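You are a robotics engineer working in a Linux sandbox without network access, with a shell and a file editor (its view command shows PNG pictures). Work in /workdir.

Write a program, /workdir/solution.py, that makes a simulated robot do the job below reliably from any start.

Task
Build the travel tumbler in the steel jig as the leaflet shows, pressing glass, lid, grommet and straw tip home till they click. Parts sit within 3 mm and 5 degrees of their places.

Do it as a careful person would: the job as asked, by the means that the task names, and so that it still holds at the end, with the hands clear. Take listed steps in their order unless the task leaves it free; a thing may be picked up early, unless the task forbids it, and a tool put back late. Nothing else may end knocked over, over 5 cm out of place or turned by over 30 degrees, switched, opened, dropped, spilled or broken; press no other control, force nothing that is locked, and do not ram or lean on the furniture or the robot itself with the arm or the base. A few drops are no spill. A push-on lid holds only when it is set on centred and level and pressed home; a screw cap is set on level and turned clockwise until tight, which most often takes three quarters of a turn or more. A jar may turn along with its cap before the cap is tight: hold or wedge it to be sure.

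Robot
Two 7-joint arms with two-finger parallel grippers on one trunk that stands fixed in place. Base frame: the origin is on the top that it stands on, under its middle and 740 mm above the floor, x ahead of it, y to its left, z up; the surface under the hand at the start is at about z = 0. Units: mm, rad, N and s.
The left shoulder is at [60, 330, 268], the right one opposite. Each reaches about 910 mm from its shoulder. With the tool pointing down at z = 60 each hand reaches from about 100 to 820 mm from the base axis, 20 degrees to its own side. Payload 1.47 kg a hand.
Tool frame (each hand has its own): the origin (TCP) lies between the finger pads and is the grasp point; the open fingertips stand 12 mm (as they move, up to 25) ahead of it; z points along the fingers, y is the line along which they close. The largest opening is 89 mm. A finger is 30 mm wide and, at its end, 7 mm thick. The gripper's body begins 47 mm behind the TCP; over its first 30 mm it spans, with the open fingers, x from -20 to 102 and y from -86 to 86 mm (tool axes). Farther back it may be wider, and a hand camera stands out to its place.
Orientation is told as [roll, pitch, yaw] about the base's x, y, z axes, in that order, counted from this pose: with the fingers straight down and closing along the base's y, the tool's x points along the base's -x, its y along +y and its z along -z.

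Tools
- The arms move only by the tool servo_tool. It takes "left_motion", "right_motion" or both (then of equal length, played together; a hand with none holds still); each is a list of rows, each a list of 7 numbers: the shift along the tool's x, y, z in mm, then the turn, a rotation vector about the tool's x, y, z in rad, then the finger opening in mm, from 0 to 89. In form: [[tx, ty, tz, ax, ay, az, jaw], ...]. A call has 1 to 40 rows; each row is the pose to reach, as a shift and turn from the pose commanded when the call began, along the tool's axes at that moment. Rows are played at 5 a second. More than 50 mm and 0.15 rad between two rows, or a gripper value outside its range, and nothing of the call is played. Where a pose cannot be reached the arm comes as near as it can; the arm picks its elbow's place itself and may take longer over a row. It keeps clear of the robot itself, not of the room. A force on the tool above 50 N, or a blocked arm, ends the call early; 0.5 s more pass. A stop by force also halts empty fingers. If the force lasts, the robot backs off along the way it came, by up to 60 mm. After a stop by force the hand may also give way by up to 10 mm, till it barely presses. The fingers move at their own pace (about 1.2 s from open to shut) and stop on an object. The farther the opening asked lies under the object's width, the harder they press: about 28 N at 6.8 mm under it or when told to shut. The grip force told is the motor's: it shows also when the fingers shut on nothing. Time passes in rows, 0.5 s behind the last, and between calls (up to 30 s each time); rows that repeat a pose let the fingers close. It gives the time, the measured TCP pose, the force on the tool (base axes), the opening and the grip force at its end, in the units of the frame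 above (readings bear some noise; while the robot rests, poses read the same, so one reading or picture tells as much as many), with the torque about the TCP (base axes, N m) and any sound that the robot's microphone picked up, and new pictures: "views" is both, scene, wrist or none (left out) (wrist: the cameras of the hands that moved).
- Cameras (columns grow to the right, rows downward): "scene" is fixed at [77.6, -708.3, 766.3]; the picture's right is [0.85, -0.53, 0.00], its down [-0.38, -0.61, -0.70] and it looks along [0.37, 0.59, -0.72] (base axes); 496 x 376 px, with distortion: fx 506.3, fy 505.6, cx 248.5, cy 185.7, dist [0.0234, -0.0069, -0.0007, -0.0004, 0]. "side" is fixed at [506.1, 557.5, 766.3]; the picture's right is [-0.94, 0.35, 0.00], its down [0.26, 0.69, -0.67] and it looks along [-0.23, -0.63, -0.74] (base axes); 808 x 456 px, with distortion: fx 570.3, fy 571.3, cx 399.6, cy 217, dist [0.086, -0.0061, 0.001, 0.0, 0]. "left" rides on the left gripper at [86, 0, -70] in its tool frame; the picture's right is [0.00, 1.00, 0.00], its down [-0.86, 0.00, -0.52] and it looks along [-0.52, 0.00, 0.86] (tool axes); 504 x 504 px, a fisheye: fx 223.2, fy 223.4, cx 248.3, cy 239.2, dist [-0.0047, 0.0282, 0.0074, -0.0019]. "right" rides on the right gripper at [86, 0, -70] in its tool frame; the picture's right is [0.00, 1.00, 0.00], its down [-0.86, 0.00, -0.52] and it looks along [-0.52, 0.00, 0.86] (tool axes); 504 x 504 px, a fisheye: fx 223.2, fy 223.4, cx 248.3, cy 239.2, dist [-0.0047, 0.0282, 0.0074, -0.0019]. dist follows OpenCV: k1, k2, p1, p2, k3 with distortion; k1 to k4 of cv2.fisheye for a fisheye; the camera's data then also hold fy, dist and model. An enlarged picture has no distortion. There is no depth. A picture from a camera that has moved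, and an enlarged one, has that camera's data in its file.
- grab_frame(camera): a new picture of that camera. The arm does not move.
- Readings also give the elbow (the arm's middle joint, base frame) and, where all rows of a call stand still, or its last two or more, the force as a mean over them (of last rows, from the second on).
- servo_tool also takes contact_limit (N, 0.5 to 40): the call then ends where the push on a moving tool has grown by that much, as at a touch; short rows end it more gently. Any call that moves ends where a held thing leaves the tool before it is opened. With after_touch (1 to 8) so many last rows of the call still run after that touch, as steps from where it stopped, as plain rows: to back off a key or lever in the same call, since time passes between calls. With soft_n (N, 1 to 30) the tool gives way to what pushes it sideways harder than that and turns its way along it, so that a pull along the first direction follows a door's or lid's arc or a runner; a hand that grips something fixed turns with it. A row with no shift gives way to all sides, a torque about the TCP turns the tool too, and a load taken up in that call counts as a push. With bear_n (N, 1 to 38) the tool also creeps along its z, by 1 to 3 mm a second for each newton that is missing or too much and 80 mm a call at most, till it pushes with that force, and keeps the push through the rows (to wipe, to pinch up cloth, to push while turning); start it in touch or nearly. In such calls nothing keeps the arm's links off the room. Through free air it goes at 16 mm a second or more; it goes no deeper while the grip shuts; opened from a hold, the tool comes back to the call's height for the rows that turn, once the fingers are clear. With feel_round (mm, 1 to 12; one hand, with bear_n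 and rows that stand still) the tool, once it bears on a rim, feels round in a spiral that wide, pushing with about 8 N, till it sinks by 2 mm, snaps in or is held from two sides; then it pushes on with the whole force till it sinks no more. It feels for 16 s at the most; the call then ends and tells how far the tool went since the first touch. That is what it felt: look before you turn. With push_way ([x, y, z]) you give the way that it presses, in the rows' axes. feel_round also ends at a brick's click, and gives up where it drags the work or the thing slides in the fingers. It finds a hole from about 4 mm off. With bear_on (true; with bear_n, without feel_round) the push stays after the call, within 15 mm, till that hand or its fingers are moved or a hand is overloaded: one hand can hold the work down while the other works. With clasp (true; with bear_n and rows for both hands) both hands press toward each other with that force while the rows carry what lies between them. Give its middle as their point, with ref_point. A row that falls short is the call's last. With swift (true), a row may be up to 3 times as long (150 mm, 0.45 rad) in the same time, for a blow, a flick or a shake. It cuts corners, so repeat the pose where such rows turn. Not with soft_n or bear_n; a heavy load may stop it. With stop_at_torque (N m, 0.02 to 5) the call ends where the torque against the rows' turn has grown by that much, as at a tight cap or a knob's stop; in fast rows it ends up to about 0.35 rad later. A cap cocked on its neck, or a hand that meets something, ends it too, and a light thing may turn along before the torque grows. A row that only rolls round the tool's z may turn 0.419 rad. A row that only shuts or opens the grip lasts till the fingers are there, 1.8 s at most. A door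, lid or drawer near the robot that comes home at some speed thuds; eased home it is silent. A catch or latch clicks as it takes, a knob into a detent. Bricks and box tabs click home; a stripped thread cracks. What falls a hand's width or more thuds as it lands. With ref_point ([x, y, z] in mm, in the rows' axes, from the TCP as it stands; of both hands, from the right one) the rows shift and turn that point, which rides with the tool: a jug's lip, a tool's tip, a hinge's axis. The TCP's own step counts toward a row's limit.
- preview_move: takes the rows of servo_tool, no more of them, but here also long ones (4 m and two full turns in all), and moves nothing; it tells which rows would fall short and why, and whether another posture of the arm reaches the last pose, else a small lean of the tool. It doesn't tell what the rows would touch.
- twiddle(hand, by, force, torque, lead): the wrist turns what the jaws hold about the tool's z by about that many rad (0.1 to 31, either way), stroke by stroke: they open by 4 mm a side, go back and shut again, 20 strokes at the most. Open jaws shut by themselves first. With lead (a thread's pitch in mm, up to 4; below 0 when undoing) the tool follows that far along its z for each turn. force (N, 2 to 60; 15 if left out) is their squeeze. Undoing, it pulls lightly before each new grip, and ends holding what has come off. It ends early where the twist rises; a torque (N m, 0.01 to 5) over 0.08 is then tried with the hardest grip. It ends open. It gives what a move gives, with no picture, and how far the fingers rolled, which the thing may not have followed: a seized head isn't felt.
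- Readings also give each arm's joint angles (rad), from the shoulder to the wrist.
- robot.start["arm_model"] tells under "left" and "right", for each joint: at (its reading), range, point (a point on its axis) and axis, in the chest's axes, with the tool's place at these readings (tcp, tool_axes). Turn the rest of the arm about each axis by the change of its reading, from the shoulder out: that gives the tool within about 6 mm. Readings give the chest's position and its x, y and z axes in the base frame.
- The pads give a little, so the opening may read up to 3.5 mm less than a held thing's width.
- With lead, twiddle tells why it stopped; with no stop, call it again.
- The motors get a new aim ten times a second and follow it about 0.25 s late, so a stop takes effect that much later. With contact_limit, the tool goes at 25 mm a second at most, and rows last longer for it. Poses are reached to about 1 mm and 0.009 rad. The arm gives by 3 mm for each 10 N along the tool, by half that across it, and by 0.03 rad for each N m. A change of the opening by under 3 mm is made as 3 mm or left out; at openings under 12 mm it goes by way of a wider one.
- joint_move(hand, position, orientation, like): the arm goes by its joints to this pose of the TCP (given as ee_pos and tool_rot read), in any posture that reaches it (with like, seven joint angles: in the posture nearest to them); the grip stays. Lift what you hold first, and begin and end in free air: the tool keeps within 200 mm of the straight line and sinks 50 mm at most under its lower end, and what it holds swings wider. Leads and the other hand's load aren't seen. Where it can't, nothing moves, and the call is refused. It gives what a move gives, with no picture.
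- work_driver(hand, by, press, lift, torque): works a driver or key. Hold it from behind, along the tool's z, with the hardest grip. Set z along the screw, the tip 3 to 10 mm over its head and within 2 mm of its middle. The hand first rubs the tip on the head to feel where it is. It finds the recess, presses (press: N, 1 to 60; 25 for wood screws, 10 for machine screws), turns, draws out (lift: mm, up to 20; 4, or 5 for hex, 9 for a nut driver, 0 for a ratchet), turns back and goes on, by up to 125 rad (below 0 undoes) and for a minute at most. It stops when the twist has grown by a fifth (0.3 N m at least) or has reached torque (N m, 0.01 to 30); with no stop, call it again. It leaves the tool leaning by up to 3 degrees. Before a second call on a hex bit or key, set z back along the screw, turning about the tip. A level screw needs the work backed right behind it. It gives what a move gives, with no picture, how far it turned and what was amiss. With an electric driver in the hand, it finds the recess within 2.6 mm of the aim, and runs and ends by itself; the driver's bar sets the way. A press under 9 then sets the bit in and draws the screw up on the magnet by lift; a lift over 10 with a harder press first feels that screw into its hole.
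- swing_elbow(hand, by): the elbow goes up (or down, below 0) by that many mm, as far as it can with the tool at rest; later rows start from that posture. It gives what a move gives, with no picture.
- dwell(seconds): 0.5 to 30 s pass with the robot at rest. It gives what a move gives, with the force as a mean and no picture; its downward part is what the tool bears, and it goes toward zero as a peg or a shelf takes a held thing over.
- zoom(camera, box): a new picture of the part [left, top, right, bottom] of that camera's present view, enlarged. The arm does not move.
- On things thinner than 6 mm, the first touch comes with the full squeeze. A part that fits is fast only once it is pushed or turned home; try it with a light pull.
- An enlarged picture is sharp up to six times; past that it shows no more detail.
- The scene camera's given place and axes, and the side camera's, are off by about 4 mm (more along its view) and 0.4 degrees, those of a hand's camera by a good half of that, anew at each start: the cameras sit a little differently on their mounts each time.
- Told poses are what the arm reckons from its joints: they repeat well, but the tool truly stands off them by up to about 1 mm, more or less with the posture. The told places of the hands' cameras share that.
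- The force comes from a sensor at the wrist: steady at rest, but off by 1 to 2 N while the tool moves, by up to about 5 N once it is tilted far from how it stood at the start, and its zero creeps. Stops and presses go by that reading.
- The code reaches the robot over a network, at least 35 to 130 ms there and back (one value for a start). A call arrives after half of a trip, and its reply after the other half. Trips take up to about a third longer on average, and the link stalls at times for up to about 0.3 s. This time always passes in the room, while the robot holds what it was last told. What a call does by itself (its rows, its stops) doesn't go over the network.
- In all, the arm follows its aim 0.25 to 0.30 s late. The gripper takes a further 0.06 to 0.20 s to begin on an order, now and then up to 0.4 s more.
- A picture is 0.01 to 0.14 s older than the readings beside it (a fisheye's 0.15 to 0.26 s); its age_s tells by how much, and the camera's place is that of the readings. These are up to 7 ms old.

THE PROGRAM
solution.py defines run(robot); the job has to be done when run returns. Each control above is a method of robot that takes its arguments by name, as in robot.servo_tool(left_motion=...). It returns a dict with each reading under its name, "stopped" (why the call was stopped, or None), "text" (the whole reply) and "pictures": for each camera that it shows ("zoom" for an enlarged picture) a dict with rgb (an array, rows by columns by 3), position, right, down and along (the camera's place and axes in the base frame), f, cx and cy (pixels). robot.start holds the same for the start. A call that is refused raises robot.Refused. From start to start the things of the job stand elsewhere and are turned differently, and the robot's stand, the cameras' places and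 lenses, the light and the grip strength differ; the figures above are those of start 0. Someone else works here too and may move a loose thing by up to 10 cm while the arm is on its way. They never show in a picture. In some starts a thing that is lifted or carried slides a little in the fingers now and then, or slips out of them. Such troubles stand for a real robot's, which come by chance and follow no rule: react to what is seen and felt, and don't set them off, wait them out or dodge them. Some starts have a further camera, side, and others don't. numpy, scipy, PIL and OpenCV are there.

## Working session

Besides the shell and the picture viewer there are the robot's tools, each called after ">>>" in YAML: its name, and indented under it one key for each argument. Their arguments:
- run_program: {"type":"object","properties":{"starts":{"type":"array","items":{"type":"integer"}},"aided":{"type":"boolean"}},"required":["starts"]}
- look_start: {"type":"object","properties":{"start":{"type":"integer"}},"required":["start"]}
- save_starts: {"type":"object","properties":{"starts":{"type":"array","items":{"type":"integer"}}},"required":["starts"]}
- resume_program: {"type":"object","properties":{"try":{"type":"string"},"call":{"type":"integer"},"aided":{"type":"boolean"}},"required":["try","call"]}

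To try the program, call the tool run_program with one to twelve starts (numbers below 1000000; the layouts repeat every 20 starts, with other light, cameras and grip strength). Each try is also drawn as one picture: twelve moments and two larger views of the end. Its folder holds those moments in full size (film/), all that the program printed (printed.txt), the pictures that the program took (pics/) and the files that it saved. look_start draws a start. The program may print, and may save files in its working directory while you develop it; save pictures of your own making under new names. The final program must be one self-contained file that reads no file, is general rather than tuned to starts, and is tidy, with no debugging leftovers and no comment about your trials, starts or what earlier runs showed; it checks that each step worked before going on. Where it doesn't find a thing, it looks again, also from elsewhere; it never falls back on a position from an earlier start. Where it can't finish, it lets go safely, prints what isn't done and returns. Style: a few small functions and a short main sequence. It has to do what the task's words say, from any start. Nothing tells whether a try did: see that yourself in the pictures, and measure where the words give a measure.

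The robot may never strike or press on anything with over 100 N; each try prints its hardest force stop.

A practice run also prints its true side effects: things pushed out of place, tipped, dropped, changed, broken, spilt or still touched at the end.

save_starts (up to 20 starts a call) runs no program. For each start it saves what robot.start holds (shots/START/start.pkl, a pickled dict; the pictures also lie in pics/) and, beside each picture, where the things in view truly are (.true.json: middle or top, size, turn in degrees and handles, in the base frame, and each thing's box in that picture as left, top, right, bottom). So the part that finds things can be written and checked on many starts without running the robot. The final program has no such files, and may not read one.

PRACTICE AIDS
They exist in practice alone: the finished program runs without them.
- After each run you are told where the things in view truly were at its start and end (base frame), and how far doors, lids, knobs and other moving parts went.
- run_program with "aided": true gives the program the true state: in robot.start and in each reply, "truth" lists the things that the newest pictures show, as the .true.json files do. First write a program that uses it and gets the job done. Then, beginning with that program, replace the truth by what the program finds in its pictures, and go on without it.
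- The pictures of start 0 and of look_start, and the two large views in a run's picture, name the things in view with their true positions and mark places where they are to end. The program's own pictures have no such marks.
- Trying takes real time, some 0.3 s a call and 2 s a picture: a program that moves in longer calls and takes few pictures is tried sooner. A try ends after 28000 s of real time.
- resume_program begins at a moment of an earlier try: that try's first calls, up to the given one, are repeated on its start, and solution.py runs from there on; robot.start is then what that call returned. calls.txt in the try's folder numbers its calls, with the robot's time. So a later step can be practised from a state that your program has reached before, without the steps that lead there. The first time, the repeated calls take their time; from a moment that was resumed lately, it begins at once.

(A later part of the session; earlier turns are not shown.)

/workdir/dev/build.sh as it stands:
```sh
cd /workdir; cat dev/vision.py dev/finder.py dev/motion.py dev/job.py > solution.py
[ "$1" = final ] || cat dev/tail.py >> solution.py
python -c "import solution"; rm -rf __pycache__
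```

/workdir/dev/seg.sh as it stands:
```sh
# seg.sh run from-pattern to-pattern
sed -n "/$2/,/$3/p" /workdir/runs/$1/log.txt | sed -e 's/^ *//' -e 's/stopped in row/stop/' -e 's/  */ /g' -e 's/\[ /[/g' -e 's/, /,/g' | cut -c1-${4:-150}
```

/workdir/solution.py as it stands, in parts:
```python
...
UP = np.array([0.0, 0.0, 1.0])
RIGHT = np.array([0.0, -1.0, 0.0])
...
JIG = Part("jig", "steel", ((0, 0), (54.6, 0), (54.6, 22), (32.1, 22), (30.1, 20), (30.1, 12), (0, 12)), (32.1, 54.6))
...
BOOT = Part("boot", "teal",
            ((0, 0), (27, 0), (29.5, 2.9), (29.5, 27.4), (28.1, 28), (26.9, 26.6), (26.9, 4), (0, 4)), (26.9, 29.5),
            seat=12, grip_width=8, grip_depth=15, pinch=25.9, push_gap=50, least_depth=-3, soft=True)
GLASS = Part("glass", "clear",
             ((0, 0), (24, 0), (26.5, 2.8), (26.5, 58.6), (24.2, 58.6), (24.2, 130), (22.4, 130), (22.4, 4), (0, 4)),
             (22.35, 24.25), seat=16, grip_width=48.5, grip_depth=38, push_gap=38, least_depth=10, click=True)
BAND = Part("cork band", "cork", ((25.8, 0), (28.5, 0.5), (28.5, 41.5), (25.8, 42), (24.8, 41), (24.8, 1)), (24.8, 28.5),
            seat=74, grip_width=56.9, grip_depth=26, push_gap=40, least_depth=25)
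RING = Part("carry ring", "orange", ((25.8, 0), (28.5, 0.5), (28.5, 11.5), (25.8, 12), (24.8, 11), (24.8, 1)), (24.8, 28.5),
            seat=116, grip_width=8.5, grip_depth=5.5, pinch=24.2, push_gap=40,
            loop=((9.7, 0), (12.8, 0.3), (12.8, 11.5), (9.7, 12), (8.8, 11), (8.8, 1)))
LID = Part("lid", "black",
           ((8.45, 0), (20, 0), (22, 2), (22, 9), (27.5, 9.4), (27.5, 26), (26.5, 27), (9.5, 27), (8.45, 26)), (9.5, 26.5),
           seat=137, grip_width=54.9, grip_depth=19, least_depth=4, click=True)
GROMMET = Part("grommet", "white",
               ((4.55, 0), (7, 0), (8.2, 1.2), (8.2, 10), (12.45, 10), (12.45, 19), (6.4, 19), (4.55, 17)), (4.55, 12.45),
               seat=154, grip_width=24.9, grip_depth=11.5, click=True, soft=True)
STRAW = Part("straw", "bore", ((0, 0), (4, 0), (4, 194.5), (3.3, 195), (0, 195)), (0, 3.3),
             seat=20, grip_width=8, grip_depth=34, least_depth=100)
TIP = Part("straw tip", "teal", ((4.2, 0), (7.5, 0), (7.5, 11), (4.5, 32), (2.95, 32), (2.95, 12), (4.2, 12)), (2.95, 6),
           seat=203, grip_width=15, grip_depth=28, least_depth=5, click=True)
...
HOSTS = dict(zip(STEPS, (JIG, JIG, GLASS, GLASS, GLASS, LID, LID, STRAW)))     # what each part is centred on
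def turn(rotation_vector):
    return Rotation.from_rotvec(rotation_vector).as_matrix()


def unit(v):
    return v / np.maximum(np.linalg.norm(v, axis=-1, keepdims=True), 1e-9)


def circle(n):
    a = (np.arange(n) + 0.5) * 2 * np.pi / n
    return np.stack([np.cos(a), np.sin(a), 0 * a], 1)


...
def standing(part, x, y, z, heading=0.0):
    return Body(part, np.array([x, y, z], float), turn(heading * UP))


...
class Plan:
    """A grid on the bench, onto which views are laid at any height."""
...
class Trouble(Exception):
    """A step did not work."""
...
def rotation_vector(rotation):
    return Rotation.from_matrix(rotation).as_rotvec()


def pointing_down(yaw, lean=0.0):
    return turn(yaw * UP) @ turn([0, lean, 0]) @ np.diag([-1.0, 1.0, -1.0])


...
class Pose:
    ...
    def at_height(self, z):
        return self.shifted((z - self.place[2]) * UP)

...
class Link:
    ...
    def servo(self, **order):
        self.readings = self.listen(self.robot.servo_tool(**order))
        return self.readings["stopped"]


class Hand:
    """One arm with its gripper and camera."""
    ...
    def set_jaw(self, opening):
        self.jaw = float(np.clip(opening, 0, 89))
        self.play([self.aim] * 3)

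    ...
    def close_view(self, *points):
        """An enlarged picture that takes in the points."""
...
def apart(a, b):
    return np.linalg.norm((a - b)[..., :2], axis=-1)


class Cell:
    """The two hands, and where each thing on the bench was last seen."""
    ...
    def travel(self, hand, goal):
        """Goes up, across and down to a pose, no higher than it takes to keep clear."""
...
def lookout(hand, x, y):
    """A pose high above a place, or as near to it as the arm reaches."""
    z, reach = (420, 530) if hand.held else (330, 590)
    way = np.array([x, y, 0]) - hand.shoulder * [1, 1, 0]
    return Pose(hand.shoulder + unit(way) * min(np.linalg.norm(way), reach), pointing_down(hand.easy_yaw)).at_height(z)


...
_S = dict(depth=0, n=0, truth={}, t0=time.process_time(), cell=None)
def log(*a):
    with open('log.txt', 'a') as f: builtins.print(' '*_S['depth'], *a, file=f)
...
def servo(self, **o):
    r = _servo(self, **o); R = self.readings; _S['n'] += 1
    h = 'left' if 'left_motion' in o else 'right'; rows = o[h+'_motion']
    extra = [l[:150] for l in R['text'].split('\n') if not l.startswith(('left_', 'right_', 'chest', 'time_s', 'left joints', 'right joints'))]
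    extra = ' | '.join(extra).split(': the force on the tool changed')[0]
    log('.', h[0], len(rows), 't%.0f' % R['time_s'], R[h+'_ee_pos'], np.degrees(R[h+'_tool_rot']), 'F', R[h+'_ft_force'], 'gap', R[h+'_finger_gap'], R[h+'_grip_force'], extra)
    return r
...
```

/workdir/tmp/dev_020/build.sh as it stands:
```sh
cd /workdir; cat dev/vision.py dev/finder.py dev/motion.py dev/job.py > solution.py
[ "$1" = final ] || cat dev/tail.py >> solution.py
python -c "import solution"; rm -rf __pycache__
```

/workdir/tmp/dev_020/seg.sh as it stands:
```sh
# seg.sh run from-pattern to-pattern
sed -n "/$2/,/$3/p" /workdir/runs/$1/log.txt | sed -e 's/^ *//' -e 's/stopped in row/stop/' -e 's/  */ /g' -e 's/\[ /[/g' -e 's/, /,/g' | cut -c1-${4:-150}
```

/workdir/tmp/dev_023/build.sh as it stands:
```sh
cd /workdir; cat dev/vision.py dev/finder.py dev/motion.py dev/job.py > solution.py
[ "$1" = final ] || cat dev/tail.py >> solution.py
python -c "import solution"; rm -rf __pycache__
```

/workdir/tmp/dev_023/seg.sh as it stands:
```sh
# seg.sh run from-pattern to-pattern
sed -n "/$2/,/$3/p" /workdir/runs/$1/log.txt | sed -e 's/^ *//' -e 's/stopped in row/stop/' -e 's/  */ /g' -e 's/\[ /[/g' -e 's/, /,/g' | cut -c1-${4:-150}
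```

```bash
cd /workdir && sh dev/seg.sh 025_start52 '> install left carry ring' '> settle' 165 | grep -v 'choose_grasp.*call\|> line_up\|> sight\|> search\|< search' | head -70; echo; sh dev/seg.sh 025_start41 '> install left carry ring' '> insert' 165 | grep -v 'choose_grasp.*call\|> line_up\|> sight\|> search\|< search' | head -32
```

```text
> install left carry ring call 134
> pick left carry ring () call 134
. l 3 t256 [401.7,-49.7,195.4] [0.4 -0.4 89.8] F [0.3,0.1,0.3] gap 30.8 0.2 
< choose_grasp (0.52,0,-1)
. l 10 t258 [302.5,234.0,195.7] [0.1 0.1 29.8] F [0.2,0.1,0.2] gap 30.8 0.1 
. l 28 t265 [302.8,234.9,65.0] [0.2 0.1 29.9] F [0.1,0.2,0.3] gap 30.8 0.0 
fit carry ring m0.81 mid [292. 254.5 10.9] moved [2. -0.5 -0.1] tilt [-0. 0.] head 149 ERR [0.1 0.4 -0.1] T 0 149.0 #138 0.2s
fit carry ring m0.38 mid [293.2 256.1 6.7] moved [3.2 1.1 0.7] tilt [-0. 0.] head 148 ERR [1.4 2. -4.3] T 0 149.0 #138 0.2s
. l 2 t266 [304.3,233.4,54.4] [0.2 0.1 29.9] F [0.2,0.2,0.3] gap 30.8 0.0 
. l 7 t268 [303.9,233.6,37.1] [0.2 0.1 29.9] F [0.3,0.1,0.3] gap 30.8 0.2 
. l 3 t270 [303.9,233.7,37.1] [0.2 0.1 30. ] F [0.2,0.0,0.3] gap 8.0 28.6 
. l 7 t272 [304.1,233.3,66.8] [0.2 0.1 29.9] F [0.2,0.2,0.4] gap 0.0 22.5 stop 7 (left hand): the held thing left the tool; the commanded pose is now the measured on
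! pick Trouble the carry ring slipped out of the fingers
PRINT Trying again: the carry ring slipped out of the fingers
> recover left carry ring call 142
. l 3 t274 [304.0,233.3,66.7] [0.2 0.1 29.9] F [0.1,0.2,0.2] gap 30.8 0.1 
> locate left carry ring call 143
. l 10 t277 [304.7,233.0,280.3] [0.2 0.1 29.9] F [0.2,0.2,0.4] gap 30.8 0.0 
. l 10 t279 [290.3,299.2,330.1] [0.2 0.1 89.9] F [0.3,0.1,0.3] gap 30.8 0.1 
WATCH moved ring [282.0,260.0,11.0] [277.0,264.0,11.0]
. l 5 t281 [370.5,188.4,329.8] [0.3 0. 89.8] F [0.2,0.3,0.1] gap 30.8 0.1 
likeliest carry ring [287.1 257.3 0. ] 1.07
> pick left carry ring () call 148
. l 3 t282 [370.5,188.4,329.6] [0.3 0.1 89.8] F [0.2,0.3,0.2] gap 30.8 0.1 
< choose_grasp (0.52,0,-1)
. l 10 t285 [299.2,236.1,330.0] [0.1 -0.1 30. ] F [0.1,-0.1,0.3] gap 30.8 0.0 
. l 28 t292 [298.3,237.3,192.1] [0.2 -0.1 30.1] F [0.3,0.0,0.3] gap 30.8 0.1 
. l 27 t298 [298.8,236.7,64.2] [0.2 -0.1 30.1] F [0.1,0.2,0.4] gap 30.8 0.0 
WATCH moved ring [277.0,264.0,11.0] [278.0,255.0,11.0]
fit carry ring m0.85 mid [287. 256. 11.] moved [-0. -1.3 -0. ] tilt [-0. 0.] head 155 ERR [-1.4 5.8 -0. ] T 0 155.0 #153 0.2s
fit carry ring m0.38 mid [288.3 257.7 6.6] moved [1.3 0.4 0.6] tilt [-0. 0.] head 154 ERR [-0.1 7.5 -4.4] T 0 155.0 #153 0.2s
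. l 2 t299 [298.3,235.1,54.2] [0.2 -0.1 30.1] F [0.1,0.2,0.3] gap 30.8 0.2 
. l 7 t301 [299.9,234.8,42.3] [0.2 -0.1 30.1] F [-0.3,0.6,1.3] gap 30.8 0.2 stop 6 (left hand)
! pick Trouble the fingers met something beside the carry ring
PRINT Trying again: the fingers met something beside the carry ring
> recover left carry ring call 155
. l 3 t302 [299.8,234.8,42.4] [0.2 -0.1 30.1] F [-0.1,0.6,1.4] gap 30.8 0.0 
> locate left carry ring call 156
. l 11 t305 [300.4,235.4,280.6] [0.1 -0.1 30.1] F [0.0,0.2,0.1] gap 30.8 0.1 
. l 10 t308 [290.6,300.1,329.7] [0.2 0. 90.2] F [0.0,0.1,0.1] gap 30.8 0.1 
WATCH moved ring [278.0,255.0,11.0] [279.0,241.0,11.0]
. l 5 t309 [370.1,189.6,329.8] [0.3 0. 90.1] F [0.1,0.2,0.4] gap 30.8 0.1 
likeliest carry ring [289.9 233.7 0. ] 1.07
> pick left carry ring (0.52) call 161
. l 3 t311 [369.8,190.0,329.7] [0.2 0. 90.1] F [0.1,0.3,0.4] gap 30.8 0.0 
< choose_grasp (1.05,0,-1)
. l 6 t313 [310.9,221.4,329.6] [-0.1 -0.1 60. ] F [0.1,0.2,0.3] gap 30.8 0.2 
. l 28 t319 [310.2,222.7,192.0] [0.1 0. 60. ] F [0.0,0.3,0.3] gap 30.8 0.0 
. l 27 t325 [309.6,222.0,64.0] [0.1 0. 60. ] F [0.1,0.2,0.4] gap 30.8 0.1 
fit carry ring m0.85 mid [288.6 236.1 10.8] moved [-1.4 2.4 -0.2] tilt [-0.1 0. ] head 155 ERR [-0.9 -0. -0.2] T 0 155.0 #166 0.2s
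fit carry ring m0.50 mid [288.3 238.3 7.8] moved [-1.7 4.5 1.8] tilt [0.2 -0.2] head 155 ERR [-1.1 2.1 -3.2] T 0 155.0 #166 0.2s
. l 2 t327 [309.0,224.5,53.9] [0.1 0. 60. ] F [0.1,0.1,0.3] gap 30.8 0.0 
. l 7 t329 [309.3,224.1,37.0] [0.1 -0.1 60. ] F [0.0,0.3,0.4] gap 30.8 0.1 
. l 3 t331 [309.3,224.1,36.9] [0.1 -0.1 60. ] F [0.1,0.1,0.3] gap 8.4 27.8 
. l 6 t332 [309.5,223.4,66.8] [0.1 0. 60. ] F [0.1,0.2,0.1] gap 8.0 27.7 
> insert left call 170
. l 7 t334 [310.3,224.1,201.9] [0.1 0. 60. ] F [0.2,0.2,0.2] gap 8.0 27.8 
. l 17 t338 [377.4,-23.7,200.3] [0.2 -0.1 175. ] F [0.1,0.2,0.5] gap 8.0 27.9 
fit carry ring m0.83 mid [374.2 -47.4 174.8] moved [-1. 0.5 0.6] tilt [0.2 0.1] head -90 ERR [-1. 0.1 -0.2] T 0 -91.0 #173 0.5s
fit glass m0.90 mid [401.6 -49.8 81.1] moved [0.4 -0.1 0.4] tilt [-0.2 -0.1] ERR [-0.4 0.2 0.1] T 0 80.0 #173 0.1s
< sight 1.43
> lower left 0 call 173
. l 2 t340 [404.2,-26.1,200.3] [0.1 -0.2 175.4] F [0.1,0.2,0.3] gap 8.0 28.0 
. l 4 t342 [404.4,-26.6,187.1] [0. -0.2 175.4] F [0.2,0.1,0.4] gap 8.0 27.2 
. l 3 t343 [404.5,-26.6,181.4] [0. -0.2 175.4] F [0.1,0.2,0.4] gap 8.0 28.1 
. l 8 t345 [404.7,-26.1,171.3] [0. -0.2 175.4] F [0.1,0.3,1.1] gap 8.0 28.2 stop 8 (left hand)
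> bear_down left 3 call 177
< lower True
. l 2 t346 [404.7,-26.4,172.0] [0. -0.2 175.3] F [0.2,0.1,0.3] gap 8.0 27.7 
. l 3 t348 [404.6,-26.4,171.8] [0. -0.2 175.4] F [0.1,0.2,0.4] gap 24.4 0.1 

> install left carry ring call 140
> pick left carry ring () call 140
. l 3 t273 [200.1,72.7,196.6] [0. 0.7 90.1] F [-0.2,0.2,0.1] gap 30.8 0.1 
< choose_grasp (1.57,0,-1)
. l 9 t276 [264.2,327.2,195.1] [-0.1 0.6 90.1] F [-0.2,0.3,0.1] gap 30.8 0.0 
. l 28 t282 [266.5,326.3,64.4] [-0.1 0.5 90. ] F [-0.1,0.1,0.2] gap 30.8 0.0 
fit carry ring m0.84 mid [240. 328.9 11. ] moved [-1. 1.9 -0. ] tilt [-0. -0.] head 151 ERR [-0.1 -0.6 -0. ] T 0 151.0 #144 0.2s
fit carry ring m0.32 mid [239.4 331. 6.3] moved [-1.6 4. 0.3] tilt [-0. -0.] head 155 ERR [-0.6 1.6 -4.7] T 0 151.0 #144 0.2s
. l 2 t284 [264.5,328.3,53.9] [-0.1 0.5 90.1] F [-0.2,0.2,0.1] gap 30.8 0.1 
. l 7 t286 [264.7,327.9,43.0] [-0.1 0.5 90. ] F [-0.2,0.3,0.2] gap 30.8 0.1 left hand out of reach,approached as far as the arm can: row 5 (row 5: the arm would meet
. l 3 t287 [264.5,328.0,42.8] [0. 0.3 90.1] F [-0.2,0.2,0.1] gap 0.0 22.6 
! pick Trouble the fingers missed the carry ring
PRINT Trying again: the fingers missed the carry ring
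> recover left carry ring call 147
. l 3 t289 [264.5,328.0,42.8] [0. 0.3 90.1] F [-0.1,0.2,0.1] gap 30.8 0.1 
> locate left carry ring call 148
. l 11 t292 [263.9,329.7,280.1] [0. 0.3 90.1] F [0.0,0.2,0.0] gap 30.8 0.0 
. l 4 t293 [289.8,394.2,329.8] [0. 0.3 90.1] F [-0.1,0.2,0.1] gap 30.8 0.0 
. l 5 t295 [370.6,283.8,330.2] [0. 0.3 90. ] F [-0.2,0.3,0.1] gap 30.8 0.0 
likeliest carry ring [240.6 328. 0. ] 1.03
> pick left carry ring () call 153
. l 3 t296 [370.5,284.1,330.2] [0. 0.3 90. ] F [-0.2,0.3,0.0] gap 30.8 0.1 
< choose_grasp (1.57,0,-1)
. l 5 t298 [264.5,327.8,330.3] [0. 0.3 90.1] F [0.1,0.5,0.1] gap 30.8 0.1 
. l 28 t305 [264.8,327.2,192.0] [0. 0.3 90.1] F [-0.1,0.2,0.1] gap 30.8 0.1 
. l 27 t311 [264.7,327.0,64.1] [0. 0.3 90. ] F [-0.1,0.4,0.2] gap 30.8 0.0 
fit carry ring m0.84 mid [240. 328.8 11.1] moved [-0.6 0.9 0.1] tilt [-0. -0.] head 151 ERR [-0. -0.6 0.1] T 0 151.0 #158 0.2s
fit carry ring m0.47 mid [238.8 330.4 8.2] moved [-1.8 2.5 2.2] tilt [0.3 -0.2] head 151 ERR [-1.2 1. -2.8] T 0 151.0 #158 0.2s
. l 2 t312 [263.6,328.5,54.6] [0. 0.3 90.1] F [0.0,0.2,0.3] gap 30.8 0.0 
. l 7 t314 [264.7,328.2,39.8] [0. 0.3 90.1] F [-0.2,0.3,0.2] gap 30.8 0.0 
. l 3 t316 [264.7,328.2,39.7] [0. 0.3 90.1] F [-0.2,0.3,0.1] gap 8.0 28.2 
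. l 7 t318 [264.8,328.2,69.3] [0. 0.3 90.1] F [-0.3,0.1,0.0] gap 8.0 27.6 
```

```bash
cd /workdir
cat > dev/drop.py <<'EOF'


# ---- fault injection for practice: lets go of chosen parts at a random moment of their first carry
_rng = np.random.default_rng()
_D = dict(left={})
_play = Hand.play
def play(self, poses, **options):
    part = self.held and self.held.part
    if part and part.name.split()[-1] in DROP:
        n = _D['left'].setdefault(part, int(_rng.integers(9, 34)))
        if options and n > 0: n = 0.5
        if 0 < n <= len(poses):
            _D['left'][part] = 0
            back = self.aim.axes.T; n = int(n)
            poses = poses if n else [self.aim] * 3
            rows = [[*back @ (p.place - self.aim.place), *rotation_vector(back @ p.axes), self.jaw if i < n - 2 else part.grip_width + 12] for i, p in enumerate(poses + poses[-1:] * 3)]
            log('DROP', part.name, 'near', poses[max(n-1, 0)].place)
            held, self.held = self.held, None
            self.link.servo(**{f"{self.name}_motion": np.array(rows[:40]).tolist()}); self.aim = self.pose
            self.set_jaw(self.jaw)
            raise Trouble(f"the {part.name} slipped out of the fingers")
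        if n > 0: _D['left'][part] = n - len(poses)
    return _play(self, poses, **options)
Hand.play = play
EOF
cat > dev/q_drop.py <<'EOF'
DROP = {'ring', 'grommet', 'tip'} | ({'boot'} if _rng.random() < .5 else {'lid'} if _rng.random() < .5 else {'band'})
_recover = recover
def snapshot(cell, hand, part):
    hand.set_jaw(40)
    name = part.name.split()[-1]; T = None
    for mid in (hand.aim.place, cell.trays[hand], cell.things[JIG].foot):
        plan, wide = Plan(mid, 140, 140, 1.0), []
        for ahead, outward in (0, 66), (80, -44):
            cell.travel(hand, lookout(hand, np.clip(mid[0] - 40, 290, 380) + ahead, mid[1] + hand.side * outward))
            wide.append(hand.close_view(plan.middle + 135 * circle(12), plan.middle + 110 * circle(12) + 150 * UP))
            T = _S['truth'].get(name) or T
        if T and apart(np.array(T['centre']), mid) < 130: break
    log('LANDED', name, T and (T['centre'], T['tilt'], T['yaw']), 'jig', cell.things[JIG].foot, 'tray', cell.trays[hand])
    if not T: return None
    place = np.array(T['centre']) * [1, 1, 0] + np.r_[_rng.normal(0, 7, 2), 0]
    views = []
    for a in -1.3, 0, 1.3:
        eye = place + 120 * turn(a * UP) @ unit(place - cell.things[JIG].foot)
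        p = eye - 86 * hand.side * RIGHT; w = (p - hand.shoulder) * [1, 1, 0]
        p = hand.shoulder + unit(w) * np.clip(np.linalg.norm(w), 235, 590); p[0] = max(p[0], 180)
        cell.travel(hand, Pose(p, pointing_down(hand.easy_yaw)).at_height(280))
        views.append(hand.close_view(place + 70 * circle(12), place + 60 * circle(12) + 50 * UP))
    T = _S['truth'].get(name) or T
    pack = lambda v: dict(v.__dict__, rgb=v.rgb.astype(np.float16))
    pickle.dump(dict(part=part.name, place=place, truth=T, all=_S['truth'], views=[pack(v) for v in views], wide=[pack(v) for v in wide], mid=mid,
                     others=[(b.part.name, b.foot, b.axes) for b in cell.others(part)]), open('drop_%s.pkl' % name, 'wb'))
    return T
class Skip(Exception): pass
def recover(cell, hand, part):
    if _D['left'].get(part) == 0 and part not in _D.setdefault('seen', []):
        _D['seen'].append(part)
        T = snapshot(cell, hand, part)
        if not T or T['tilt'] > 3 or part in (RING, TIP) or apart(np.array(T['centre']), cell.things[JIG].foot) < 100: raise Skip()
        hand.aim = hand.pose
        cell.things[part] = standing(part, *T['centre'][:2], 0); return
    _recover(cell, hand, part)
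_install = install
def install(cell, hand, part):
    try:
        if part is GLASS and BOOT not in cell.built: raise Skip()
        if part in (BAND, LID) and GLASS not in cell.built or part is STRAW and LID not in cell.built: raise Skip()
        if HOSTS[part] not in (JIG, *cell.built): cell.things[HOSTS[part]+0 if 0 else HOSTS[part]] = standing(HOSTS[part], *cell.things[JIG].foot[:2], HOSTS[part].seat)
        _install(cell, hand, part)
    except (Skip, Trouble):
        log('SKIP', part.name)
        if part in _D['left']: cell.things.pop(part, None)
        if hand.held: hand.held = None; hand.set_jaw(60)
def aim_loop(cell, hand): pass
def plumb(cell, hand): pass
_mouth = Cell.mouth
def mouth(self, part):
    m = _mouth(self, part); m[2] = max(m[2], {RING: 146, BAND: 146, LID: 146, GROMMET: 164, TIP: 215}.get(part, 0)); return m
Cell.mouth = mouth
EOF
sh dev/build.sh; cat dev/drop.py dev/q_drop.py >> solution.py; python -c "import solution"; rm -rf __pycache__
```

```text
(no output)
```

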